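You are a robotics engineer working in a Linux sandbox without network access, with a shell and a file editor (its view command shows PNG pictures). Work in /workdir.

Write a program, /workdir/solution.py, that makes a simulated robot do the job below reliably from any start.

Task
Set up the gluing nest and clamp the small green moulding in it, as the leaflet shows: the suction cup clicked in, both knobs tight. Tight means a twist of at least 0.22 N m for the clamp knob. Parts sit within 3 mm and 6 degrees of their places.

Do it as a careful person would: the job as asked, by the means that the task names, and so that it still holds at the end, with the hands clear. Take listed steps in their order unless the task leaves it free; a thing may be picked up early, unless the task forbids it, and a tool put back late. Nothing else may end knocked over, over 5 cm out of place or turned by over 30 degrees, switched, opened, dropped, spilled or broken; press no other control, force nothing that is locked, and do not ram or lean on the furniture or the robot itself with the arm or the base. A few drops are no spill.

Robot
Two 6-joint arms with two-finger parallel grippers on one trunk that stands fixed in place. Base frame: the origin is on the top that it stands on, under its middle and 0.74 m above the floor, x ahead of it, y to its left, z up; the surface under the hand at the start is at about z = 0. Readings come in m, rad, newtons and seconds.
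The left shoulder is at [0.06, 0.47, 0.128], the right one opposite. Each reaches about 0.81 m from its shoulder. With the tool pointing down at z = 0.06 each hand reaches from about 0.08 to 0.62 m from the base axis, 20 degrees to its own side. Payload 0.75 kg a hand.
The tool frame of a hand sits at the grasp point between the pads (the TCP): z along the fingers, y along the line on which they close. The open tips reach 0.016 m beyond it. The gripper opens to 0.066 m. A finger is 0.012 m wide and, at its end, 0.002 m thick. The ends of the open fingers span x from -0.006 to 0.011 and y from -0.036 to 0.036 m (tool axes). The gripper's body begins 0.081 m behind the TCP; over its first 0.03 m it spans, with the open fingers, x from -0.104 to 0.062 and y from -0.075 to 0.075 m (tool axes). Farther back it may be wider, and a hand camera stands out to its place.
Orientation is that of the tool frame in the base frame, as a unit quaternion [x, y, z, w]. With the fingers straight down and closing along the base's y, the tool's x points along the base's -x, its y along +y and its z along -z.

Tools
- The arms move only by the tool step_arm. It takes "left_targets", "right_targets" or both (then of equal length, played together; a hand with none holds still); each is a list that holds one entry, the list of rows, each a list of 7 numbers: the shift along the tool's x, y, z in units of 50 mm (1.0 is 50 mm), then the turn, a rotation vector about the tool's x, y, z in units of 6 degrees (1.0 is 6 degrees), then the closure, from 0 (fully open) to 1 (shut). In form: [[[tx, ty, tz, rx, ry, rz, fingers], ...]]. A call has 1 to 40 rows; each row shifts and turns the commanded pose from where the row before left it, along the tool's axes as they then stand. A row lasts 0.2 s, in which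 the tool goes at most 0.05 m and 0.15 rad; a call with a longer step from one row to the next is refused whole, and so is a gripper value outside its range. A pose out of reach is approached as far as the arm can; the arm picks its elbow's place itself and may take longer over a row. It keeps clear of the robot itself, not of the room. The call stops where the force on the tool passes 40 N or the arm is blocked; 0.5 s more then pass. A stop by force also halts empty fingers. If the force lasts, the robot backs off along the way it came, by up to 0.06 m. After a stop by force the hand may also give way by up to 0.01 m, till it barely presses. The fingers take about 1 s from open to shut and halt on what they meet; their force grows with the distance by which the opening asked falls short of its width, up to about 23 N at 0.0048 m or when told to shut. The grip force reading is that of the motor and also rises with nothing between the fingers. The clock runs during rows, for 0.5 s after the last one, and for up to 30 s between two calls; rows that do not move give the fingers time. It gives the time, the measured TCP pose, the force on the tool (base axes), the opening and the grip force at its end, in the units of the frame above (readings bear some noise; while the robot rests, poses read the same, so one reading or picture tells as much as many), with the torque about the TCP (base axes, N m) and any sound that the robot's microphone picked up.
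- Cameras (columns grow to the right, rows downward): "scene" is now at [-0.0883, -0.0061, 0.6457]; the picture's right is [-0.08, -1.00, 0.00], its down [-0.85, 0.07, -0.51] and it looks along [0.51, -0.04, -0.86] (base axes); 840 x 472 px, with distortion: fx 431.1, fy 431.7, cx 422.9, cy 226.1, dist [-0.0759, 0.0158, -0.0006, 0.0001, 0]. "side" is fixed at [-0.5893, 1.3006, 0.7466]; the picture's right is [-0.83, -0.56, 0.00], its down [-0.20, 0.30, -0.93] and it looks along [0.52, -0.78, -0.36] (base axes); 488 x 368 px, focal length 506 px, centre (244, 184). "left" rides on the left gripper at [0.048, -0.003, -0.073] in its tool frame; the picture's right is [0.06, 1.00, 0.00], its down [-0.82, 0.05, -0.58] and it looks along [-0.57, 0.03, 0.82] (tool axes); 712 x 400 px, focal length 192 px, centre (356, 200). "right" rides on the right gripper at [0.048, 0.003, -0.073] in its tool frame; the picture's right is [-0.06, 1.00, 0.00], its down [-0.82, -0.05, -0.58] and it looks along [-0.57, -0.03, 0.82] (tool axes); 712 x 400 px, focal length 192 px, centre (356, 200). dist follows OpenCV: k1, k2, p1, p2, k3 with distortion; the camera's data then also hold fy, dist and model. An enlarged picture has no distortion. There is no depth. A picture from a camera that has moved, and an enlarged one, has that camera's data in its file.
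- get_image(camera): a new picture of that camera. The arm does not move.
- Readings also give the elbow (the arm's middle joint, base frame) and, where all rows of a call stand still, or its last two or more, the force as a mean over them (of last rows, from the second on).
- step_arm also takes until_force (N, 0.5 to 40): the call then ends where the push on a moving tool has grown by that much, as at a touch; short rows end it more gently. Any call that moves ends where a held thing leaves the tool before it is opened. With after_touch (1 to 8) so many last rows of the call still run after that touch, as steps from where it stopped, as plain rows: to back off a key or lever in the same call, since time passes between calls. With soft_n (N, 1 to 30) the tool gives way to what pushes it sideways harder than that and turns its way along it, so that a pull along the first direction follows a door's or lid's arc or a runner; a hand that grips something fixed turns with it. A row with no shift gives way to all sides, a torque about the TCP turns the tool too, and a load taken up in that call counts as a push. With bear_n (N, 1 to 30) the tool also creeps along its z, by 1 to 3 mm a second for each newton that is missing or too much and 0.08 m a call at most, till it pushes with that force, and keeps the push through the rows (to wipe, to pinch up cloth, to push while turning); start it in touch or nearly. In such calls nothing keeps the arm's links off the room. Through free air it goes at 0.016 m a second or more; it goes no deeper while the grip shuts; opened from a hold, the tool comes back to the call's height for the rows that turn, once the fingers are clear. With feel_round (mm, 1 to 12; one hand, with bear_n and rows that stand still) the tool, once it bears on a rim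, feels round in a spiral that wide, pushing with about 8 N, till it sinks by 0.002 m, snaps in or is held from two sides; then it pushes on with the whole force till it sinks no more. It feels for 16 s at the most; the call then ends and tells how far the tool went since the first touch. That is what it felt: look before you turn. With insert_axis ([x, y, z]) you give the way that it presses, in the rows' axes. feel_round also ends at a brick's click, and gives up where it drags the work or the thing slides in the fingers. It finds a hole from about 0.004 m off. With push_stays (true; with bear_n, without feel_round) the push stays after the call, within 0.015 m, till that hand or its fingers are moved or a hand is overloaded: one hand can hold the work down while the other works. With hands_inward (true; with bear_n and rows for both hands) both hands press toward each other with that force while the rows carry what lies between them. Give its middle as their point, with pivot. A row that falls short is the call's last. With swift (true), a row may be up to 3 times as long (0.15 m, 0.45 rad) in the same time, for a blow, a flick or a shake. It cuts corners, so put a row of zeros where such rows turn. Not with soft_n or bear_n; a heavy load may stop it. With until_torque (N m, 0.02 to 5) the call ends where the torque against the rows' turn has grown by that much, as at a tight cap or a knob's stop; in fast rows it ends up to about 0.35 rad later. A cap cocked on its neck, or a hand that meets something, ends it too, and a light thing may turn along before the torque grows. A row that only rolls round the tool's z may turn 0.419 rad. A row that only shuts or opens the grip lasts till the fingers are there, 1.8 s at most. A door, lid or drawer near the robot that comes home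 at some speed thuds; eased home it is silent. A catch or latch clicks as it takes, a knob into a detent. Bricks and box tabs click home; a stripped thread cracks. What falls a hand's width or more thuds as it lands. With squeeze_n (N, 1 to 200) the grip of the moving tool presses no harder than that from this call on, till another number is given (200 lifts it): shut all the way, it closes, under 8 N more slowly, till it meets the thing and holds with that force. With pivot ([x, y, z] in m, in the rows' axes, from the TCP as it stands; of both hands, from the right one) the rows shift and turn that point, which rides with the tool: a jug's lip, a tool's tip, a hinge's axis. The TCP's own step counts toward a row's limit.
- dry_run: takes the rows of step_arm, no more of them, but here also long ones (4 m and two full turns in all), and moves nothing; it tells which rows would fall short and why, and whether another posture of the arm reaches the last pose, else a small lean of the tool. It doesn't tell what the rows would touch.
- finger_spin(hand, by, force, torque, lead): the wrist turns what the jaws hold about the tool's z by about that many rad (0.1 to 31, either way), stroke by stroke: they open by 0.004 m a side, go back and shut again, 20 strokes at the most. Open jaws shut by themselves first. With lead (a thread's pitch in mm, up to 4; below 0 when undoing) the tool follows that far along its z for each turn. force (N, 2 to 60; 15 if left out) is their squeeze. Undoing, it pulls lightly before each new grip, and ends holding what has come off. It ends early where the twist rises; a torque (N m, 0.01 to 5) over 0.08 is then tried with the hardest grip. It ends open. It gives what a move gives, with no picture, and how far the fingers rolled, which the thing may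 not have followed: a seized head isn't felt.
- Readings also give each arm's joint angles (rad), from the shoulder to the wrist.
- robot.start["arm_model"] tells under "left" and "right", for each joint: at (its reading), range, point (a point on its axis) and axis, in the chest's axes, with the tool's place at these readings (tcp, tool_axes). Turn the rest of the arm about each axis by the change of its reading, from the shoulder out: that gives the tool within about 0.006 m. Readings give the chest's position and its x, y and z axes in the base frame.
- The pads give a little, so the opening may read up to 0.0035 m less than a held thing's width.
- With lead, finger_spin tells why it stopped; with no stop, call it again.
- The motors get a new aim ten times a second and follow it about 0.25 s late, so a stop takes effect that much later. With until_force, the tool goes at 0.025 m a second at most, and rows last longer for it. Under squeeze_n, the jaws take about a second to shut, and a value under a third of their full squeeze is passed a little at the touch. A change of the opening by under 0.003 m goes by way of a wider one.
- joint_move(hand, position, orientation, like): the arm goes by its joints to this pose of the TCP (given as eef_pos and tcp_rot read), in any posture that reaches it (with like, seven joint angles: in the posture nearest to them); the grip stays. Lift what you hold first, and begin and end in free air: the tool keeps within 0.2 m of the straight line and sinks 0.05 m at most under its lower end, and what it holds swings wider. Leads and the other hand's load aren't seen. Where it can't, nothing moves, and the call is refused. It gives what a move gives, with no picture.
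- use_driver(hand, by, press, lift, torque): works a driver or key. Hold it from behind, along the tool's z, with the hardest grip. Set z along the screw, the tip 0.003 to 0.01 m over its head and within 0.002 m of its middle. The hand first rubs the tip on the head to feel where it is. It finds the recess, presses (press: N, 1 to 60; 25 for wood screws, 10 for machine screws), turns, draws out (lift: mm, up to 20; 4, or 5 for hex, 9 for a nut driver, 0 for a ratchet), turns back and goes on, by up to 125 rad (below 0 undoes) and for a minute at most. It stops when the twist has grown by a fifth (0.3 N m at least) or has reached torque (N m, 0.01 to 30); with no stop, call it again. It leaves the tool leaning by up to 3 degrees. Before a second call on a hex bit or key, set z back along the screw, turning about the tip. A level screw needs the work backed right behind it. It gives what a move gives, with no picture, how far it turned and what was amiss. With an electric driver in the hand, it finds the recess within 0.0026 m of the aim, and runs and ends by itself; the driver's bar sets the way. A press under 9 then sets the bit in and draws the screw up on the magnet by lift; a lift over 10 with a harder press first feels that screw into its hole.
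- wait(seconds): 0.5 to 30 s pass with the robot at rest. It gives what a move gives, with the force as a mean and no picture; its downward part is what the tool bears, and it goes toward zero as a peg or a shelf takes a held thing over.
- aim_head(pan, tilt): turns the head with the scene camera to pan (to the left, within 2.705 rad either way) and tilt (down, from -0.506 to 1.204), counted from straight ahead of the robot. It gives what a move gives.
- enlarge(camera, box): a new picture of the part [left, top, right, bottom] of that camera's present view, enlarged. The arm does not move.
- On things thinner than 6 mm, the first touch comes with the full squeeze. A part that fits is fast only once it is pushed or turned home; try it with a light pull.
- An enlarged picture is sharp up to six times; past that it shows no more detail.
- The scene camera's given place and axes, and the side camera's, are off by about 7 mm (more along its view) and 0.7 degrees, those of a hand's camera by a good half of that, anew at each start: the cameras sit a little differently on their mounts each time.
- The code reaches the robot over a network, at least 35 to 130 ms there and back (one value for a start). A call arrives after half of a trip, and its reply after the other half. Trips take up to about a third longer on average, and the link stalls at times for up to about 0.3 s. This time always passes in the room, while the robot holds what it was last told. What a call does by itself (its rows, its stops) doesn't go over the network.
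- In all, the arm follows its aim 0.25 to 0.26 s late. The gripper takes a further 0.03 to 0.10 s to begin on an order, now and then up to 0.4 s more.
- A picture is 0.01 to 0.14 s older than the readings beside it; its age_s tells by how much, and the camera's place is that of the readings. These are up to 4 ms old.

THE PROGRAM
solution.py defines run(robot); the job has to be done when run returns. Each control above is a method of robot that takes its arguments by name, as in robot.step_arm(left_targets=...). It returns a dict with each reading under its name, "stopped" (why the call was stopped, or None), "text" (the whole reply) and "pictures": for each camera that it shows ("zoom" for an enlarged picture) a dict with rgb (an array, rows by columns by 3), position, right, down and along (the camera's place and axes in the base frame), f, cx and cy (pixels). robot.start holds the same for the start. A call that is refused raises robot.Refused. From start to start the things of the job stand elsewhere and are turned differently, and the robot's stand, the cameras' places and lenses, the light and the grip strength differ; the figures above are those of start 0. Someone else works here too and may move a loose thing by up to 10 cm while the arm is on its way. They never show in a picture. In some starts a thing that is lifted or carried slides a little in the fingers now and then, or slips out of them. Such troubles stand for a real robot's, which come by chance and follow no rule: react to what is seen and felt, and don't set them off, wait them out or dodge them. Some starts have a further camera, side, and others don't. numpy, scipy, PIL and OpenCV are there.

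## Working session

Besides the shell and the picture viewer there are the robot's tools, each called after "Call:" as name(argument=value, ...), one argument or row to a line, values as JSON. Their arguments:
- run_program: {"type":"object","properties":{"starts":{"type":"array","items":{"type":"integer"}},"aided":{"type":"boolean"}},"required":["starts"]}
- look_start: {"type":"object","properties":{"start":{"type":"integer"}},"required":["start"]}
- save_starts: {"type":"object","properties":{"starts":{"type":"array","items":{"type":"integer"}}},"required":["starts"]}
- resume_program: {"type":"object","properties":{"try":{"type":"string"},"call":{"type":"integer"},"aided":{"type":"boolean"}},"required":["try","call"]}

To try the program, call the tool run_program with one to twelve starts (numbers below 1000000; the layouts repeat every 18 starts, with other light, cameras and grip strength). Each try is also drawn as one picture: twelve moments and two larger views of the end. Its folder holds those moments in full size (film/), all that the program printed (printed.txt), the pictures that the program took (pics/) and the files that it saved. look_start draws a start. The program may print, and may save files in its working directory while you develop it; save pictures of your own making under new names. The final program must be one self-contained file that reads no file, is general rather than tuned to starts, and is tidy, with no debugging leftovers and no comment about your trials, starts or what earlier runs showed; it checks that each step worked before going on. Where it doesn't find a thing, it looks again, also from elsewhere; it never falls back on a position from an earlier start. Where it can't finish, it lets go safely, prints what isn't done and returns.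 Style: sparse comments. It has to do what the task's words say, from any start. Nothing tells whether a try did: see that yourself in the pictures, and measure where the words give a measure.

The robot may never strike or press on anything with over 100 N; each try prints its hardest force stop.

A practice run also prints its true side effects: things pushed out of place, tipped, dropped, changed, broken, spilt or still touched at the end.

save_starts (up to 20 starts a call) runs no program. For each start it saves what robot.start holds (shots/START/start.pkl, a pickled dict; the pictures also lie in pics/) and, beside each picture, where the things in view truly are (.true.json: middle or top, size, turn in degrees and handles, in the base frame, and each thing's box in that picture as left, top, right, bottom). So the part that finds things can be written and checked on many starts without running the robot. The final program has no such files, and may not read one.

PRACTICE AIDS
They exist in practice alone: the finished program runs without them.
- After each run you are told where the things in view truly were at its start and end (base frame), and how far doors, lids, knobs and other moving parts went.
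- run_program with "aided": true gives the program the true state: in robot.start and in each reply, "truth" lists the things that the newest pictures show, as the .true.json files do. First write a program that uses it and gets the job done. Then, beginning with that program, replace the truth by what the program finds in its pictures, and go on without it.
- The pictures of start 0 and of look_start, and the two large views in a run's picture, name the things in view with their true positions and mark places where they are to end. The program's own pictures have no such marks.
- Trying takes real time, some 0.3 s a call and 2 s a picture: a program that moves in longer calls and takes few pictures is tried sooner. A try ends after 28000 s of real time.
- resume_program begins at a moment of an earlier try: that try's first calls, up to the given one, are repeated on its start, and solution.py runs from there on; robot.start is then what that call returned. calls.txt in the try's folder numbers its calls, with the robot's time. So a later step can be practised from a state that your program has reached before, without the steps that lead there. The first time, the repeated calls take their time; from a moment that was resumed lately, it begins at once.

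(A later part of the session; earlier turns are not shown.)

```bash
cd /workdir && cat src/a_geom.py src/b_shape.py src/d_models.py
```

```text
"""Sets up the gluing nest and clamps the moulding in it, in the order of the leaflet."""
import heapq
import itertools

import cv2
import numpy as np
from scipy.spatial.transform import Rotation

MM = 1e-3
DEG = np.pi / 180
RNG = np.random.default_rng(0)
norm = np.linalg.norm


# Geometry: poses are 4 x 4 matrices, twists are (shift, rotation vector).

def rotv(v):
    a = float(norm(v))
    if a < 1e-12:
        return np.eye(3)
    x, y, z = np.asarray(v) / a
    K = np.array([[0, -z, y], [z, 0, -x], [-y, x, 0]])
    return np.eye(3) + np.sin(a) * K + (1 - np.cos(a)) * K @ K


def rot_x(a):
    c, s = np.cos(a), np.sin(a)
    return np.array([[1, 0, 0], [0, c, -s], [0, s, c]])


def rot_y(a):
    c, s = np.cos(a), np.sin(a)
    return np.array([[c, 0, s], [0, 1, 0], [-s, 0, c]])


def rot_z(a):
    c, s = np.cos(a), np.sin(a)
    return np.array([[c, -s, 0], [s, c, 0], [0, 0, 1]])


def frame(R=None, p=None):
    T = np.eye(4)
    if R is not None:
        T[:3, :3] = R
    if p is not None:
        T[:3, 3] = p
    return T


def inv(T):
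    return frame(T[:3, :3].T, -T[:3, :3].T @ T[:3, 3])


def apply(T, P):
    return np.asarray(P) @ T[:3, :3].T + T[:3, 3]


def shifted(T, d):
    return frame(T[:3, :3], T[:3, 3] + d)


def raised(T, height):
    return shifted(T, [0, 0, height])


def twist(x):
    return frame(rotv(x[3:]), x[:3])


def untwist(T):
    return np.r_[T[:3, 3], Rotation.from_matrix(T[:3, :3]).as_rotvec()]


def adjoint(T):
    R, p = T[:3, :3], T[:3, 3]
    return np.block([[R, np.cross(p, R.T).T], [np.zeros((3, 3)), R]])


def between(A, B, u):
    turn = untwist(inv(A) @ B)[3:]
    return frame(A[:3, :3] @ rotv(turn * u), A[:3, 3] + u * (B[:3, 3] - A[:3, 3]))


def angle(a, b):
    return float(np.arctan2(norm(np.cross(a, b)), np.dot(a, b)))


def spread(mm, deg):
    return np.diag(np.r_[np.broadcast_to(mm, 3) * MM, np.broadcast_to(deg, 3) * DEG] ** 2)


def spread_at(T, about, mm, deg):
    """A spread given along the axes of the frame `about`, as seen from the pose T."""
    A = adjoint(inv(T) @ about)
    return A @ spread(mm, deg) @ A.T


DOWN = np.diag([-1.0, 1.0, -1.0])
UP = np.array([0.0, 0.0, 1.0])


class Shape:
    """Edges and solids of a thing. Sizes are given in mm, with z as its main axis."""

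    def __init__(self):
        self.curves, self.flanks, self.rounds, self.hulls, self.bores, self.skin = [], [], [], [], [], []

    def circle(self, x, y, z, r, n=24):
        a = np.linspace(0, 2 * np.pi, n, endpoint=False) + 0.1 * r
        c, s, o = np.cos(a), np.sin(a), np.zeros(n)
        self.curves.append((np.c_[x + r * c, y + r * s, o + z] * MM, np.c_[-s, c, o]))
        return self

    def line(self, a, b, n):
        a, b = np.array(a, float), np.array(b, float)
        u = (np.arange(n)[:, None] + 0.5) / n
        self.curves.append(((a + u * (b - a)) * MM, np.tile((b - a) / norm(b - a), (n, 1))))
        return self

    def outline(self, poly, z, corner, gap):
        poly = np.array(poly, float)
        for a, b in zip(poly, np.roll(poly, -1, 0)):
            d = (b - a) / norm(b - a) * corner
            self.line((*(a + d), z), (*(b - d), z), max(3, int(norm(b - a) / gap)))
        return self

    def flank(self, x, y, a, b, n):
        """The outline of a cone between the (radius, height) pairs a and b."""
        u = (np.arange(n) + 0.5) / n
        (r0, z0), (r1, z1) = a, b
        sizes = np.c_[np.tile([x, y], (n, 1)), r0 + u * (r1 - r0), z0 + u * (z1 - z0)] * MM
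        self.flanks.append(np.c_[sizes, np.full(n, (r1 - r0) / (z1 - z0))])
        return self

    def lathe(self, x, y, profile, gap=6.0):
        for (r0, z0), (r1, z1) in zip(profile, profile[1:]):
            if z1 > z0:
                self.rounds.append(np.array([x, y, r0, z0, r1, z1]) * MM)
                rings = []
                for u in np.linspace(0, 1, int((z1 - z0) / gap) + 2):
                    r = r0 + u * (r1 - r0)
                    a = np.linspace(0, 2 * np.pi, max(4, int(r * 7 / gap)), endpoint=False)
                    rings.append(np.c_[x + r * np.cos(a), y + r * np.sin(a), a * 0 + z0 + u * (z1 - z0)] * MM)
                self.skin.append(np.vstack(rings))
        return self

    def loft(self, low, high, gap=7.0):
        """The convex solid between two polygons in space."""
        low, high = np.array(low, float) * MM, np.array(high, float) * MM
        middle = np.r_[low, high].mean(0)
        faces = [low[:3], high[:3]] + [(a, b, c) for a, b, c in zip(low, np.roll(low, -1, 0), high)]
        normals = np.array([np.cross(b - a, c - a) for a, b, c in faces])
        points = np.array([f[0] for f in faces])
        normals *= (np.sign(((points - middle) * normals).sum(1)) / norm(normals, axis=1))[:, None]
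        self.hulls.append((normals, (normals * points).sum(1)))
        rings = np.linspace(low, high, int(norm(high - low, axis=1).max() / (gap * MM)) + 2)
        self.skin.append(np.vstack([np.linspace(a, b, int(norm(b - a) / (gap * MM)) + 1, endpoint=False)
                                    for ring in rings for a, b in zip(ring, np.roll(ring, -1, 0))]))
        return self

    def prism(self, poly, z0, z1, gap=7.0):
        return self.loft([(*p, z0) for p in poly], [(*p, z1) for p in poly], gap)

    def box(self, x0, x1, y0, y1, z0, z1, gap=7.0):
        return self.prism([(x0, y0), (x1, y0), (x1, y1), (x0, y1)], z0, z1, gap)

    def hole(self, x, y, z0, z1, r, mouth, depth=1.25):
        """A through hole with chamfered mouths."""
        for z, d in ((z0, depth), (z1, -depth)):
            self.circle(x, y, z, mouth, 20).circle(x, y, z + d, r, 16)
        profile = [(mouth, z0 - 1), (mouth, z0), (r, z0 + depth), (r, z1 - depth), (mouth, z1), (mouth, z1 + 1)]
        self.bores.append((x * MM, y * MM, np.array(profile) * MM))
        return self

    def finish(self):
        self.points = np.vstack(self.skin)
        self.rounds = np.reshape(self.rounds, (-1, 6))
        self.middle = (self.points.min(0) + self.points.max(0)) / 2
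        self.radius = norm(self.points - self.middle, axis=1).max()
        self.low, self.high = self.points.min(0) - MM, self.points.max(0) + MM
        return self

    def distance(self, P):
        """A lower bound of the distance from the solids, below zero inside. Holes count as filled."""
        d = np.full(len(P), 1.0)
        if len(self.rounds):
            x, y, r0, z0, r1, z1 = self.rounds.T[:, :, None]
            r = r0 + np.clip((P[:, 2] - z0) / (z1 - z0), 0, 1) * (r1 - r0)
            d = np.maximum(np.hypot(P[:, 0] - x, P[:, 1] - y) - r, np.maximum(z0 - P[:, 2], P[:, 2] - z1)).min(0)
        for normals, offsets in self.hulls:
            d = np.minimum(d, (normals @ P.T - offsets[:, None]).max(0))
        return d

    def hides(self, P, eye, grow=-0.15 * MM):
        """Which of the points P this shape hides from the eye."""
        ray = eye - P
        length = norm(ray, axis=1)
        ray /= length[:, None]
        with np.errstate(divide='ignore', invalid='ignore'):
            a, b = (self.low - grow - P) / ray, (self.high + grow - P) / ray
        enter, leave = np.maximum(np.fmin(a, b).max(1), 0.5 * MM), np.minimum(np.fmax(a, b).min(1), length)
        crossing = np.flatnonzero(leave > enter)
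        hidden = np.zeros(len(P), bool)
        if len(crossing):
            t = enter[crossing, None] + (leave - enter)[crossing, None] * np.linspace(0, 1, 36) ** 1.5
            Q = (P[crossing, None] + t[..., None] * ray[crossing, None]).reshape(-1, 3)
            inside = np.flatnonzero(self.distance(Q) < grow)
            for x, y, profile in self.bores:
                z = Q[inside, 2]
                r = np.interp(z, profile[:, 1], profile[:, 0], 0, 0)
                inside = inside[np.hypot(Q[inside, 0] - x, Q[inside, 1] - y) > r - grow]
            hidden[crossing[inside // t.shape[1]]] = True
        return hidden

    def edges(self, eye):
        """Points and tangents of the edges that may be seen from the eye."""
        P, T = [np.vstack(a) for a in zip(*self.curves)]
        if self.flanks:
            x, y, r, z, k = np.vstack(self.flanks).T
            c = (r - k * (z - eye[2])) / np.maximum(np.hypot(eye[0] - x, eye[1] - y), 1e-6)
            seen = np.abs(c) < 0.97
            for side in (1, -1):
                a = np.arctan2(eye[1] - y, eye[0] - x) + side * np.arccos(np.clip(c, -1, 1))
                P = np.vstack([P, np.c_[x + r * np.cos(a), y + r * np.sin(a), z][seen]])
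                T = np.vstack([T, np.c_[k * np.cos(a), k * np.sin(a), np.ones(len(a))][seen]])
        return P, T


# The things, measured in mm. A part's origin is the middle of its lower end.

PLATE_TOP = 20 * MM


def plate_shape():
    s = Shape().box(-85, 85, -135, 135, -20, -0.1, 40).outline([(-85, -135), (85, -135), (85, 135), (-85, 135)], 0, 5, 5)
    s.outline([(-66, 12.2), (-66, -12.2), (-80.2, 0)], 0.2, 1, 2.5)
    for sx, sy in itertools.product((1, -1), (1, -1)):
        s.circle(42 * sx, 45 * sy, 0, 9.5, 30).hole(42 * sx, 45 * sy, -30, 0, 6.25, 7.25, 1.5)
        s.circle(72 * sx, 122 * sy, 1, 6.5).circle(11 * sx, 48 * sy, 12, 1.8, 10)
        s.lathe(11 * sx, 48 * sy, [(3, 0), (3, 10.8), (1.8, 12)]).flank(11 * sx, 48 * sy, (2.9, 2), (2.9, 8), 3)
    for side in (1, -1):
        s.lathe(0, 90 * side, [(3.9, 0), (3.9, 64.5), (3, 65.7)]).circle(0, 90 * side, 65.7, 3, 16)
        s.lathe(0, 115 * side, [(3, 0), (3, 48.2), (1.8, 49.4)]).circle(0, 115 * side, 49.4, 1.8, 12)
        s.flank(0, 90 * side, (3.87, 5), (3.87, 62), 20).flank(0, 115 * side, (3, 5), (3, 44), 14)
    return s.circle(0, 0, 0, 8.5, 30).hole(0, 0, -30, 0, 5.2, 6.2, 1.5).finish()


def turned_shape(profile, rims, flanks):
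    s = Shape().lathe(0, 0, profile)
    for r, z in rims:
        s.circle(0, 0, z, r, 30 if r > 6 else 16)
    for a, b, n in flanks:
        s.flank(0, 0, a, b, n)
    return s


def pin_shape():
    profile = [(4.2, 0), (6, 1.8), (6, 15), (12, 15), (12, 18), (7.15, 18), (7.15, 47.2), (4.15, 47.2), (4.15, 53.3), (1.2, 57.3)]
    rims = [(4.2, 0), (12, 15), (12, 18), (7.15, 18), (7.15, 47.2), (4.15, 47.2), (1.2, 57.3)]
    flanks = [((6, 2), (6, 14), 6), ((7.15, 19), (7.15, 46), 16), ((4.15, 48), (4.15, 53), 4), ((4.15, 53.3), (1.2, 57.3), 4)]
    return turned_shape(profile, rims, flanks).finish()


def cup_shape():
    profile = [(2.9, 0), (4.9, 2), (4.9, 12.2), (8.8, 12.2), (8.8, 26.6), (12.5, 31), (8.8, 35.3), (14, 42.4), (14, 43.5)]
    rims = [(2.9, 0), (8.8, 12.2), (8.8, 26.6), (12.5, 31), (14, 43.5)]
    flanks = [((4.9, 3), (4.9, 11.5), 6), ((8.8, 13), (8.8, 25.6), 8)]
    return turned_shape(profile, rims, flanks + [(a, b, 4) for a, b in zip(profile[4:7], profile[5:8])]).finish()


def spacer_shape():
    s = turned_shape([(10, 0), (10, 35)], [(9.85, 0.15), (9.85, 34.85)], [((10, 1), (10, 34), 17)])
    return s.hole(0, 0, 0, 35, 4.45, 5.7).finish()


def washer_shape():
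    profile = [(11.5, 0), (12, 0.5), (12, 4.5), (11.5, 5)]
    return turned_shape(profile, profile, []).hole(0, 0, 0, 5, 4.35, 5.1, 0.85).finish()


def block_shape():
    poly = [(-20, -8), (20, -8), (20, 8), (-20, 8)]
    s = Shape().prism([(-20, -6.5), (-18.5, -8), (18.5, -8), (20, -6.5), (20, 6.5), (18.5, 8), (-18.5, 8), (-20, 6.5)], 0, 32)
    s.outline(poly, 0, 2, 2.5).outline(poly, 32, 2, 2.5)
    for x, y in poly:
        s.flank(x - 2.5 * np.sign(x), y - 2.5 * np.sign(y), (2.5, 2), (2.5, 30), 10)
    return s.hole(-11, 0, 0, 32, 3.3, 4.6).hole(11, 0, 0, 32, 3.3, 4.6).finish()


def strap_shape():
    poly = [(-34, -11), (20, -11), (43, -5), (43, 5), (20, 11), (-34, 11)]
    s = Shape().prism(poly, 0, 12).outline(poly, 0, 2, 2.7).outline(poly, 12, 2, 2.7)
    return s.hole(0, 0, 0, 12, 4.45, 5.65).hole(-25, 0, 0, 12, 3.5, 4.75).finish()


def moulding_shape():
    poly = [(-56, -60), (56, -60), (56, 36), (84, 36), (84, 60), (-56, 60)]
    s = Shape().box(-56, 56, -60, 60, 0, 3).box(55, 84, 36, 60, 0, 3).outline(poly, 3, 5, 4).outline(poly, 0, 5, 8)
    for x, y in ((-42, 45), (-42, -45), (42, -45)):
        s.hole(x, y, 0, 3, 5.05, 5.1, 0.05)
    s.lathe(0, 0, [(9, 1), (9, 21)]).flank(0, 0, (9, 5), (9, 19), 8)
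    return s.circle(0, 0, 21, 8.6, 30).circle(0, 0, 21, 4.8).finish()


def knob_shape():
    s = Shape().lathe(0, 0, [(9, 0), (9, 9), (15.6, 9), (15.6, 23.5)]).circle(0, 0, 23.5, 4.3).circle(0, 0, 23.5, 15.4, 30)
    a = np.arange(49) * np.pi / 24
    star = np.c_[np.cos(a), np.sin(a)] * (16.9 + 1.1 * np.cos(12 * a))[:, None]
    for p, q in zip(star, star[1:]):
        s.line((*p, 22.9), (*q, 22.9), 1).line((*p, 9), (*q, 9), 1)
    for p in star[:48:4]:
        s.line((*p, 10), (*p, 22), 4)
        s.skin.append(np.array([(*p, 9), (*p, 16), (*p, 22.9)]) * MM)
    return s.flank(0, 0, (9, 1), (9, 8), 4).circle(0, 0, 0, 9).circle(0, 0, 0, 4.3).finish()


def stand_shape(depth, width, height, screw):
    poly = [(-depth, -width), (depth, -width), (depth, width), (-depth, width)]
    s = Shape().prism(poly, 0, height, 20).outline(poly, height, 3, 4).outline(poly, 0, 3, 8)
    for x, y in poly:
        s.circle(x - screw * np.sign(x), y - screw * np.sign(y), height + 0.5, 3.3, 12)
    return s


def rack_shape():
    s = stand_shape(22, 105, 19.7, 7)
    for y in (-75, -25, 25, 75):
        s.circle(0, y, 19.7, 6.5, 16)
    return s.finish()


def holder_shape():
    s = stand_shape(19.7, 49.7, 11.7, 6.7)
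    for y in (-25, 25):
        s.lathe(0, y, [(7, 12), (7, 24), (3.5, 24), (3.5, 28)]).circle(0, y, 28, 2.7, 12)
    return s.finish()


def leaflet_shape():
    """The leaning card, with the origin in the middle of its foot; the room behind it counts as taken."""
    s = Shape().loft([(0, -210, 0), (200, -210, 0), (200, 210, 0), (0, 210, 0)],
                     [(135, -210, 265), (200, -210, 265), (200, 210, 265), (135, 210, 265)], 60)
    s.line((0, -205, 1), (0, 205, 1), 60)
    for y in (-210, 210):
        s.line((2, y, 4), (70, y, 137), 30)
    return s.finish()


def finger_shape(side):
    """A finger in the tool frame, with the jaws shut."""
    sections = [(-2.2, 7.8, 0, 1.8, 16), (-22, 18.5, 5.6, 28, -40), (-30, 29, 7, 30, -55), (-24, 22, 7, 32, -81)]
    rings = [[(a, side * c, z), (b, side * c, z), (b, side * d, z), (a, side * d, z)] for a, b, c, d, z in sections]
    s = Shape().loft(rings[0], rings[1], 5).loft(rings[1], rings[2], 10).loft(rings[2], rings[3], 12)
    s.halo = 0.7 * MM
    return s.finish()


def palm_shape():
    s = Shape().box(-38, 32, -75, 75, -115, -81, 12).box(-38, 32, -26, 26, -215, -115, 20).box(41, 63, -13, 13, -94, -72, 10)
    mount = [(-60, -108), (-96, -92), (-107, -120), (-77, -142), (-38, -137)]
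    s.loft([(x, -23, z) for x, z in mount], [(x, 23, z) for x, z in mount], 12)
    s.lathe(0, 0, [(48, -240), (48, -160)], 15)
    s.halo = 2 * MM
    return s.finish()


def fingertip_edges(opening):
    s = Shape()
    for side in (1, -1):
        y = opening / MM / 2
        s.line((-1.2, side * y, 16), (6.8, side * y, 16), 8)
        for corner, slope, length in (((7.8, y + 1.8), (0.19, 0.47), 30), ((-2.2, y), (-0.355, 0.1), 45)):
            a, d = np.array([corner[0], side * corner[1], 16]), np.array([slope[0], side * slope[1], -1])
            s.line(a + d, a + d * length, 20)
    return s.box(0, 1, 0, 1, -90, -89).finish()


PLATE, RACK, HOLDER, LEAFLET, PALM = plate_shape(), rack_shape(), holder_shape(), leaflet_shape(), palm_shape()
FINGERS = {side: finger_shape(side) for side in (1, -1)}
WALL = Shape().box(0, 50, -900, 900, 0, 700, 2000).box(-68, 0, -900, 900, 238, 300, 2000).finish()
POST = Shape().lathe(0, 0, [(52, 0), (52, 42), (38, 42), (38, 92)], 20).loft(
    *([(x - back, y, z) for x, y in ((-20, -20), (20, -20), (20, 20), (-20, 20))] for back, z in ((0, 90), (160, 530))), 40).finish()
ARM_BASE = Shape().lathe(0, 0, [(108, 0), (108, 25), (75, 25), (75, 130)], 25).box(-200, 0, -60, 60, 0, 70, 40).finish()
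PINCH = np.array([2.8, 0, 13]) * MM
FULL_OPENING = 66 * MM
```

```bash
cd /workdir && cat src/c_vision.py src/e_arm.py
```

```text
def given_pose(picture):
    axes = np.array([picture['right'], picture['down'], picture['along']], float).T
    return frame(Rotation.from_matrix(axes).as_matrix(), picture['position'])


class View:
    """A picture without distortion, with the pose of its camera."""

    def __init__(self, picture, pose):
        self.pose, self.rgb = pose, np.asarray(picture['rgb'])
        self.f, self.centre = picture['f'], np.array([picture['cx'], picture['cy']]) - 0.5
        self.size = np.array(self.rgb.shape[1::-1])
        self.tones = cv2.GaussianBlur(np.sqrt(self.rgb.astype(np.float32) / 255), (0, 0), 0.7)
        self.levels = None

    def blot(self, mask, shape, T, margin):
        """Clears the pixels that a shape covers."""
        for solid in shape.skin:
            Q = apply(inv(self.pose) @ T, solid)
            Q = Q[Q[:, 2] > 0.01]
            if len(Q):
                outline = cv2.convexHull(np.rint(self.project(Q)).astype(np.int32))
                cv2.fillPoly(mask, [outline], 0)
                cv2.polylines(mask, [outline], True, 0, int(2 * margin * self.f / Q[:, 2].mean()) + 1)

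    def project(self, Q):
        return self.f * Q[..., :2] / np.maximum(Q[..., 2:], 1e-3) + self.centre

    def pixel(self, P):
        return self.project(apply(inv(self.pose), P))

    def ground(self, uv, z):
        ray = np.c_[(np.reshape(uv, (-1, 2)) - self.centre) / self.f, np.ones(np.size(uv) // 2)] @ self.pose[:3, :3].T
        return self.pose[:3, 3] + ray * (z - self.pose[2, 3]) / np.minimum(ray[:, 2:], -1e-3)

    def within(self, uv, border=3):
        return ((uv > border) & (uv < self.size - 1 - border)).all(-1)

    def sample(self, image, uv):
        uv = uv.astype(np.float32)
        return cv2.remap(image, uv[..., 0], uv[..., 1], cv2.INTER_LINEAR, borderMode=cv2.BORDER_REPLICATE)

    def nearest_edges(self, uv, normals, reach):
        """Offset and strength of the best edge along each normal."""
        k = int(np.ceil(2 * reach.max())) + 3
        d = np.arange(-k, k + 1) * 0.5
        along = normals[:, ::-1] * [1, -1]
        line = uv[:, None] + d[None, :, None] * normals[:, None]
        tones = sum(self.sample(self.tones, line + o * along[:, None]) for o in (-1.5, 0, 1.5))
        g = norm(tones[:, 2:] - tones[:, :-2], axis=2) / 3
        d, a, b, c, r = d[2:-2], g[:, :-2], g[:, 1:-1], g[:, 2:], reach[:, None]
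        value = np.where((b >= a) & (b > c) & (np.abs(d) <= r) & (b > 0.012), np.sqrt(b) * np.exp(-(d / r) ** 2), 0)
        i, j = np.arange(len(uv)), value.argmax(1)
        a, b, c, found = a[i, j], b[i, j], c[i, j], value[i, j] > 0
        offset = d[j] + 0.25 * (a - c) / np.minimum(a - 2 * b + c, -1e-9)
        return np.where(found, offset, 0), np.where(found, b, 0)

    def edge_level(self, level):
        """Edge strength in eight directions, at a scale of 2 ** level."""
        if self.levels is None:
            gx, gy = (cv2.Sobel(self.tones, cv2.CV_32F, a, 1 - a, scale=0.125) for a in (1, 0))
            a, b = (cv2.GaussianBlur(t.sum(2), (0, 0), 0.8) for t in (gx * gx - gy * gy, 2 * gx * gy))
            power = np.hypot(a, b) + 1e-12
            m = np.maximum(np.sqrt(power) - 2 * np.sqrt(np.median(power[::3, ::3])), 0)
            turns = np.arange(8, dtype=np.float32) * np.float32(np.pi / 4)
            maps = [m / (m + 0.02) * np.maximum((a * np.cos(t) + b * np.sin(t)) / power, 0) ** 2 for t in turns]
            self.levels = []
            for _ in range(6):
                S = np.array([cv2.GaussianBlur(e, (0, 0), 0.8) for e in maps])
                self.levels.append(S - 0.6 * S.mean(0))
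                maps = [cv2.dilate(e, np.ones((3, 3)))[::2, ::2] for e in maps]
        return self.levels[level]

    def visible(self, shape, T, blockers=()):
        """Seen edge points of a shape at the pose T: points, pixels, normals, pixel Jacobians, depths."""
        C = inv(self.pose) @ T
        eye = inv(C)[:3, 3]
        P, tangents = shape.edges(eye)
        Q = apply(C, P)
        seen = np.flatnonzero((Q[:, 2] > 0.02) & self.within(self.project(Q)))
        seen = seen[~shape.hides(P[seen], eye)]
        for other, pose in blockers:
            rel = inv(pose) @ T
            seen = seen[~other.hides(apply(rel, P[seen]), apply(rel, eye), getattr(other, 'halo', -0.15 * MM))]
        P, Q = P[seen], Q[seen]
        uv = self.project(Q)
        t = self.project(Q + 1e-4 * tangents[seen] @ C[:3, :3].T) - uv
        t /= norm(t, axis=1)[:, None] + 1e-12
        D = np.zeros((len(P), 2, 3))
        D[:, 0, 0] = D[:, 1, 1] = 1
        D[:, :, 2] = -Q[:, :2] / Q[:, 2:]
        D = (D * (self.f / Q[:, 2])[:, None, None]) @ C[:3, :3]
        return P, uv, t[:, ::-1] * [1, -1], np.concatenate([D, np.cross(P[:, None], D)], 2), Q[:, 2]


class Camera:
    def __init__(self, robot, name):
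        self.robot, self.name = robot, name

    def blockers(self):
        return []

    def look(self, centre=None, radius=None):
        """A picture of the whole view, or of what lies within `radius` of a point."""
        data, pose = self.robot.start['pictures'][self.name], self.viewpoint
        size = np.array(data['rgb'].shape[1::-1])
        middle = half = size / 2
        if centre is not None:
            Q = apply(inv(pose), centre)
            Q[2] = max(Q[2], 0.04)
            xy = Q[:2] / Q[2]
            k1, k2 = (0, 0) if data.get('dist') is None else data['dist'][:2]
            uv = data['f'] * xy * (1 + k1 * (xy @ xy) + k2 * (xy @ xy) ** 2) + [data['cx'], data['cy']]
            half = size * np.clip(data['f'] * radius * norm(Q) / Q[2] ** 2 / size[1], 1 / 12, 1 / 2)
            middle = np.clip(uv, half, size - half)
        box = [int(round(c)) for c in (*(middle - half), *(middle + half))]
        return View(self.robot.enlarge(camera=self.name, box=box)['pictures']['zoom'], pose)


class Head(Camera):
    def __init__(self, robot):
        super().__init__(robot, 'scene')
        self.viewpoint = given_pose(robot.start['pictures']['scene'])

    def aim(self, pan, tilt):
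        self.robot.aim_head(pan=pan, tilt=tilt)
        self.viewpoint = given_pose(self.robot.get_image(camera='scene')['pictures']['scene'])


class Fit:
    """A fitted pose, what the pictures alone tell of it, and the share and count of edge points found."""

    def __init__(self, pose, info, share, count):
        self.pose, self.info, self.share, self.count = pose, info, share, count

    def merit(self):
        return self.share * min(self.count / 45, 1)


def search(view, shape, T, cov, blockers=(), tries=4000):
    """Coarse-to-fine random search for the pose near T that lays the most edges on the picture's."""
    P, _, normals, J, _ = view.visible(shape, T, blockers)
    if len(P) < 12:
        return T, 0.0
    some = RNG.permutation(len(P))[:160]
    P, normals, J = P[some].astype(np.float32), normals[some], J[some]
    bins = np.round(np.arctan2(normals[:, 1], normals[:, 0]) / (np.pi / 8)).astype(int) % 8
    W, A = np.linalg.inv(cov), np.einsum('nia,nib->ab', J, J) / len(P)
    C = inv(view.pose) @ T
    top = next((k for k in range(1, 5) if np.linalg.det(cov @ (W + A / 4.0 ** k)) < (tries / 4) ** 2), 5)
    X = RNG.standard_normal((tries, 6)) @ np.linalg.cholesky(cov).T * 1.2
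    X[0] = 0
    for level in np.repeat(np.arange(top, -1, -1), 2):
        S = view.edge_level(level)
        R = (C[:3, :3] @ Rotation.from_rotvec(X[:, 3:]).as_matrix()).astype(np.float32)
        Q = P @ R.transpose(0, 2, 1) + apply(C, X[:, :3]).astype(np.float32)[:, None]
        q = np.rint(view.project(Q) / 2.0 ** level).astype(int)
        u, v = np.clip(q[..., 0], 0, S.shape[2] - 1), np.clip(q[..., 1], 0, S.shape[1] - 1)
        score = (S[bins, v, u] * ((u == q[..., 0]) & (v == q[..., 1]))).mean(1) - 0.002 * ((X @ W) * X).sum(1)
        X = X[np.argsort(-score)[:40]]
        step = np.linalg.cholesky(np.linalg.inv(W + A / (0.55 * 2.0 ** level) ** 2))
        X = np.vstack([X, np.repeat(X, 20, 0) + RNG.standard_normal((20 * len(X), 6)) @ step.T])
    return T @ twist(X[0]), score.max()


def refine(view, shape, T, cov, prior, blockers=()):
    W, fit = np.linalg.inv(cov), Fit(T, np.zeros((6, 6)), 0.0, 0)
    for reach in (1.2, 0.8, 0.6, 0.5, 0.5):
        P, uv, normals, J, depth = view.visible(shape, T, blockers)
        if len(P) < 8:
            break
        per_mm = view.f / depth * MM
        r = reach * np.maximum(per_mm, 2.5)
        offset, strength = view.nearest_edges(uv, normals, np.maximum(r, 1.3))
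        J = np.einsum('ni,nia->na', normals, J)
        w = np.minimum(strength / 0.05, 1) / (1 + (offset / (0.4 * r)) ** 2) / (0.36 + (0.15 * per_mm) ** 2)
        H = J.T @ (J * w[:, None])
        T = T @ twist(np.linalg.solve(H + W, J.T @ (w * offset) - W @ untwist(inv(prior) @ T)))
        found = (strength > 0.018) & (np.abs(offset) < np.maximum(0.8, 0.3 * per_mm))
        fit = Fit(T, H, found.mean(), found.sum())
    return fit


def locate(view, shape, T, cov, blockers=(), rounds=1):
    fits = (refine(view, shape, search(view, shape, T, cov, blockers)[0], cov, T, blockers) for _ in range(rounds))
    return max(fits, key=lambda fit: fit.share * np.sqrt(fit.count))


# The arms. "Read" joints are the motors'; true poses come from them through the fitted errors.

UPPER_ARM, FOREARM, HAND, CRANK = 0.30585, 0.30, 0.1997, 0.1959
JOINT_LOW = np.array([-2.6, -1.7, 0.5, -1.9, 0.3, -2.95])
JOINT_HIGH = np.array([2.6, 1.15, 2.95, 1.9, 2.12, 2.95])
ERROR_SIZES = np.r_[np.array([12, 12, 5]) * MM, np.array([0.5, 0.5, 1.2]) * DEG,
                    np.array([0.6, 0.4, 0.3, 2.7, 1.5, 3.5]) * DEG, np.array([3, 3, 4]) * MM, np.full(3, 0.25 * DEG)]
ROW_UNITS = np.repeat([0.05, 6 * DEG], 3)
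REVERSAL_COSTS = np.array([0.15, 1.5, 0.6, 0.15, 0.2, 0.05])


class Trouble(Exception):
    """A step went wrong; it may be tried again."""


class Arm(Camera):
    def __init__(self, robot, name):
        super().__init__(robot, name)
        self.side = 1 if name == 'left' else -1
        self.shoulder = np.array([0.06, 0.47 * self.side, 0.128])
        self.signs = np.array([-self.side, 1, 1, -self.side, 1, -self.side])
        self.errors, self.cov = np.zeros(18), np.diag(ERROR_SIZES ** 2)
        self.sightings, self.tip_fit, self.sounds = [], None, ''
        self.bias, self.slack = np.zeros(6), np.zeros(6)
        self.take(robot.start)
        self.command, self.closure, self.adrift = self.q.copy(), 0.0, False
        self.lens = inv(self.forward(self.q)) @ given_pose(robot.start['pictures'][name])

    def links(self, q):
        turn = rot_z(q[0])
        elbow = self.shoulder + turn @ rot_y(q[1] + CRANK)[:, 2] * UPPER_ARM
        fore = turn @ rot_y(q[1] + q[2])
        return elbow, elbow + fore[:, 2] * FOREARM, fore @ rot_z(q[3]) @ rot_y(q[4]) @ rot_z(q[5])

    def forward(self, q):
        _, wrist, R = self.links(q)
        return frame(R, wrist + R[:, 2] * HAND)

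    def inverse(self, T):
        """Joint angles for a pose or a stack of poses."""
        x, y, z = np.moveaxis(T[..., :3, 3] - T[..., :3, 2] * HAND - self.shoulder, -1, 0)
        bend = np.arccos(np.clip((x * x + y * y + z * z - UPPER_ARM ** 2 - FOREARM ** 2) / (2 * UPPER_ARM * FOREARM), -1, 1))
        waist = np.arctan2(y, x)
        lean = np.arctan2(np.hypot(x, y), z) - np.arctan2(FOREARM * np.sin(bend), UPPER_ARM + FOREARM * np.cos(bend))
        fore = Rotation.from_euler('ZY', np.c_[np.ravel(waist), np.ravel(lean + bend)]).as_matrix()
        M = fore.swapaxes(1, 2).reshape(T.shape[:-2] + (3, 3)) @ T[..., :3, :3]
        return np.stack([waist, lean - CRANK, bend + CRANK, np.arctan2(M[..., 1, 2], M[..., 0, 2]),
                         np.arccos(np.clip(M[..., 2, 2], -1, 1)), np.arctan2(M[..., 2, 1], -M[..., 2, 0])], -1)

    def true_pose(self, q, errors=None):
        e = self.errors if errors is None else errors
        return shifted(twist(e[:6]) @ shifted(self.forward(q + e[6:12]), -self.shoulder), self.shoulder)

    def joints_for(self, T):
        e = self.errors
        return self.inverse(frame(p=self.shoulder) @ inv(twist(e[:6])) @ frame(p=-self.shoulder) @ T) - e[6:12]

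    def camera_pose(self, q, errors=None):
        e = self.errors if errors is None else errors
        return self.true_pose(q, e) @ self.lens @ twist(e[12:])

    @property
    def pose(self):
        return self.true_pose(self.q)

    @property
    def viewpoint(self):
        return self.camera_pose(self.q)

    def take(self, reply):
        q = np.array(reply[self.name + '_joint angles'])[[0, 1, 3, 4, 5, 6]] * self.signs
        p = self.forward(q)[:3, 3]
        J = np.array([self.forward(q + d)[:3, 3] - p for d in np.eye(6) * 1e-5]).T / 1e-5
        self.q = q + J.T @ np.linalg.solve(J @ J.T + 0.05 * np.eye(3), np.array(reply[self.name + '_eef_pos']) - p)
        self.width = reply[self.name + '_width']
        self.push, self.twist = reply[self.name + '_contact_force'][2], reply[self.name + '_ft_torque'][2]
        self.sounds += str(reply.get('heard', ''))

    def blockers(self, pose=None):
        pose = self.pose if pose is None else pose
        return [(FINGERS[side], pose @ frame(p=[0, side * self.width / 2, 0])) for side in (1, -1)]

    # Calibration

    def camera_spread(self, T):
        """How unsure the pose T is as seen from the hand's camera."""
        seen = inv(self.camera_pose(self.q)) @ T
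        J = np.array([untwist(inv(seen) @ inv(self.camera_pose(self.q, self.errors + d)) @ T) for d in np.eye(18) * 1e-5]).T / 1e-5
        return J @ self.cov @ J.T

    def doubt(self, T):
        """How unsure the hand's true place would be at T."""
        q = self.joints_for(T)
        J = np.array([self.true_pose(q, self.errors + d)[:3, 3] - T[:3, 3] for d in np.eye(18) * 1e-4]).T / 1e-4
        return np.trace(J @ self.cov @ J.T)

    def learn_fingertips(self):
        view = self.look(apply(self.pose, [0, 0, 0.004]), 0.03)
        fit = locate(view, fingertip_edges(self.width), self.pose, spread(4, 0.4), rounds=2)
        say('  tips', self.name, fit.share, fit.count)  #dev
        if fit.share > 0.6:
            self.tip_fit = inv(view.pose) @ fit.pose, weights(fit.info, 0.3, 0.3)
        return fit.share > 0.6

    def learn_plate(self, plate, blockers):
        view = self.look()
        cov = self.camera_spread(plate) + spread(0.7, 0.15)
        fit = locate(view, PLATE, plate, cov, blockers + self.blockers(), rounds=1 if len(self.sightings) > 3 else 3)
        before = self.pose  #dev
        if fit.share > 0.55 and fit.count > 100:
            self.sightings.append((self.q.copy(), inv(view.pose) @ fit.pose, weights(fit.info, 0.25, 0.06)))
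            self.fit_errors(plate)
        say('  plate', self.name, fit.share, fit.count, 'moved', (self.pose[:3, 3] - before[:3, 3]) * 1e3)  #dev

    def fit_errors(self, plate):
        def misfits(e):
            rows = [W @ untwist(inv(seen) @ inv(self.camera_pose(q, e)) @ plate) for q, seen, W in self.sightings]
            if self.tip_fit:
                rows.append(self.tip_fit[1] @ untwist(inv(self.tip_fit[0]) @ inv(self.lens @ twist(e[12:]))))
            return np.array(rows)

        for k in range(3 if len(self.sightings) < 7 else 1):
            r = misfits(self.errors)
            J = np.array([(misfits(self.errors + d) - r).ravel() for d in np.eye(18) * 1e-6]).T / 1e-6
            trust = np.repeat(1 / (1 + (r ** 2).sum(1) / 25), 6) if k or len(self.sightings) >= 7 else np.ones(r.size)
            self.cov = np.linalg.inv(J.T @ (J * trust[:, None]) + np.diag(ERROR_SIZES ** -2))
            self.errors = self.errors - self.cov @ (J.T @ (r.ravel() * trust) + self.errors / ERROR_SIZES ** 2)

    # Motion

    def play(self, rows, **options):
        """Runs rows and tells why they were stopped, if they were. After a stop the robot's aim is only roughly known."""
        for k in range(0, len(rows), 40):
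            targets = [[[*map(float, row), self.closure] for row in rows[k:k + 40]]]
            reply = self.robot.step_arm(**{self.name + '_targets': targets}, **options)
            self.take(reply)
            if reply['stopped']:
                self.command, self.slack, self.adrift = self.q.copy(), np.zeros(6), True
                return reply['stopped']

    def send(self, commands, rest=0):
        """Runs through commanded joint angles, a row each or more."""
        rows, last = [], self.forward(self.command)
        for goal in map(self.forward, commands):
            step, start = untwist(inv(last) @ goal), last
            n = int(max(norm(step[:3]) / 0.049, norm(step[3:]) / 0.148)) + 1
            for k in range(1, n + 1):
                T = between(start, goal, k / n)
                rows.append(untwist(inv(last) @ T) / ROW_UNITS)
                last = T
        self.command = np.array(commands[-1])
        stopped = self.play(rows + [np.zeros(6)] * rest)
        if stopped:
            raise Trouble('the %s arm was stopped (%s)' % (self.name, stopped))

    def roll(self, turn, rest=0, **options):
        n = int(abs(turn) / 0.41) + 1
        self.command[5] += turn
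        return self.play([np.eye(6)[5] * turn / n / ROW_UNITS] * n + [np.zeros(6)] * rest, **options)

    def lead(self, q, slack):
        """How far each joint's aim must lie beyond it against sag and friction, by the way it moves."""
        load = UPPER_ARM * np.sin(q[1] + CRANK) + 0.6 * FOREARM * np.sin(q[1] + q[2])
        sag = np.array([0, -73 * load, -3.5, 0, 0, 0])
        friction = np.array([2.5, 9 + 27 * max(load, 0), 6, 2, 3.5, 2.2])
        return self.bias + (sag + slack * friction) * 1e-3

    def run(self, path, rest=0, free=True):
        """Follows read joint angles."""
        at, slack, aim, commands, moved = self.q, self.slack, self.command, [], np.zeros(6, bool)
        for q in path:
            moves = np.abs(q - at) > 0.5e-3
            slack, before = np.where(moves, np.sign(q - at), slack), slack
            if not commands and (slack != before)[1:3].any():
                commands += [np.where(moves, at + self.lead(at, 0.9 * slack + 0.1 * before), aim)] * 2
            at, moved = np.where(moves, q, at), moved | moves
            aim = np.where(moves, at + self.lead(at, slack), aim)
            commands.append(aim)
        self.send(commands, rest)
        note('run', self.name, at=at, q=self.q, slack=slack, old=self.slack, play=self.bias, cmd=self.command, free=free, n=len(commands))  #dev
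        self.slack = slack
        if free:
            self.bias = np.clip(self.bias + 0.6 * moved * (at - self.q), -0.02, 0.02)

    def spared(self, T, point):
        """Joint angles that bring the point nearly to T without turning joints back for a trifle."""
        q = self.joints_for(T)
        step = q - self.q
        reversing = np.flatnonzero((step * self.slack < 0) & (np.abs(step) < 0.012))
        at = T @ frame(p=point)
        J = np.array([untwist(shifted(self.true_pose(q + d) @ frame(p=point), -at[:3, 3]) @ frame(at[:3, :3].T))
                      for d in np.eye(6) * 1e-5]).T / 1e-5 / np.array([0.7 * MM] * 2 + [2 * MM] + [0.7 * DEG] * 3)[:, None]
        best = np.inf, q
        for held in itertools.chain(*(itertools.combinations(reversing, n) for n in range(len(reversing) + 1))):
            change, free = -step, ~np.isin(range(6), held)
            change[free] = np.linalg.lstsq(J[:, free], -J[:, ~free] @ change[~free], rcond=None)[0]
            cost = norm(J @ change) ** 2 + REVERSAL_COSTS @ ((step + change) * self.slack < -0.5e-3)
            if cost < best[0]:
                best = cost, q + change
        return best[1]

    def glide(self, T, step=12 * MM, point=PINCH, rest=1, free=True):
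        """Moves along a straight line."""
        start = self.pose
        d = untwist(inv(start) @ T)
        n = int(max(norm(d[:3]) / step, norm(d[3:]) / (8 * step))) + 1
        path = np.array([self.joints_for(between(start, T, k / n)) for k in range(1, n + 1)])
        if ((path < JOINT_LOW - 0.07) | (path > JOINT_HIGH + 0.07)).any():
            raise Trouble('out of the %s arm\'s reach' % self.name)
        end = self.spared(T, point)
        path += np.outer(np.arange(1, n + 1) / n, end - path[-1])
        path[:, np.abs(end - self.q) < 0.5e-3] = self.q[np.abs(end - self.q) < 0.5e-3]
        self.run(path, rest, free)

    def miss(self, T, point=PINCH):
        """Sideways and upward error of a point that rides with the tool."""
        d = apply(self.pose, point) - apply(T, point)
        return norm(d[:2]), d[2]

    def sink(self, T, point=PINCH, side=0.8 * MM):
        """Comes down to just over T in ever shorter steps, which keep the joints' friction on one side."""
        for _ in range(8):
            off, height = self.miss(T, point)
            note('sink', off=off, height=height)  #dev
            if off < side and -2 * MM < height < 2 * MM:
                break
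            side += 0.08 * MM
            if height > 2 * MM:
                self.glide(raised(T, height * 0.3 if height > 5 * MM else 0), 5 * MM, point)
            else:
                self.glide(raised(T, height - 0.7 * MM if height > -1 * MM else 0.002), 5 * MM, point)

    def jaws(self, opening, rest=1):
        self.closure = float(np.clip(1 - opening / FULL_OPENING, 0, 1))
        self.play([np.zeros(6)] * rest)

    def jump(self, T):
        """Goes to a pose by the robot's own joint move."""
        q = self.joints_for(T)
        read = self.forward(q)
        like = np.insert(q * self.signs, 2, 0).tolist()
        self.take(self.robot.joint_move(hand=self.name, position=read[:3, 3].tolist(), like=like,
                                        orientation=Rotation.from_matrix(read[:3, :3]).as_quat().tolist()))
        self.command, self.slack, self.adrift = q, np.zeros(6), False


def weights(info, mm, deg):
    """The root of an information matrix, with a floor under the errors."""
    return np.linalg.cholesky(np.linalg.inv(np.linalg.inv(info + np.eye(6)) + spread(mm, deg))).T
```

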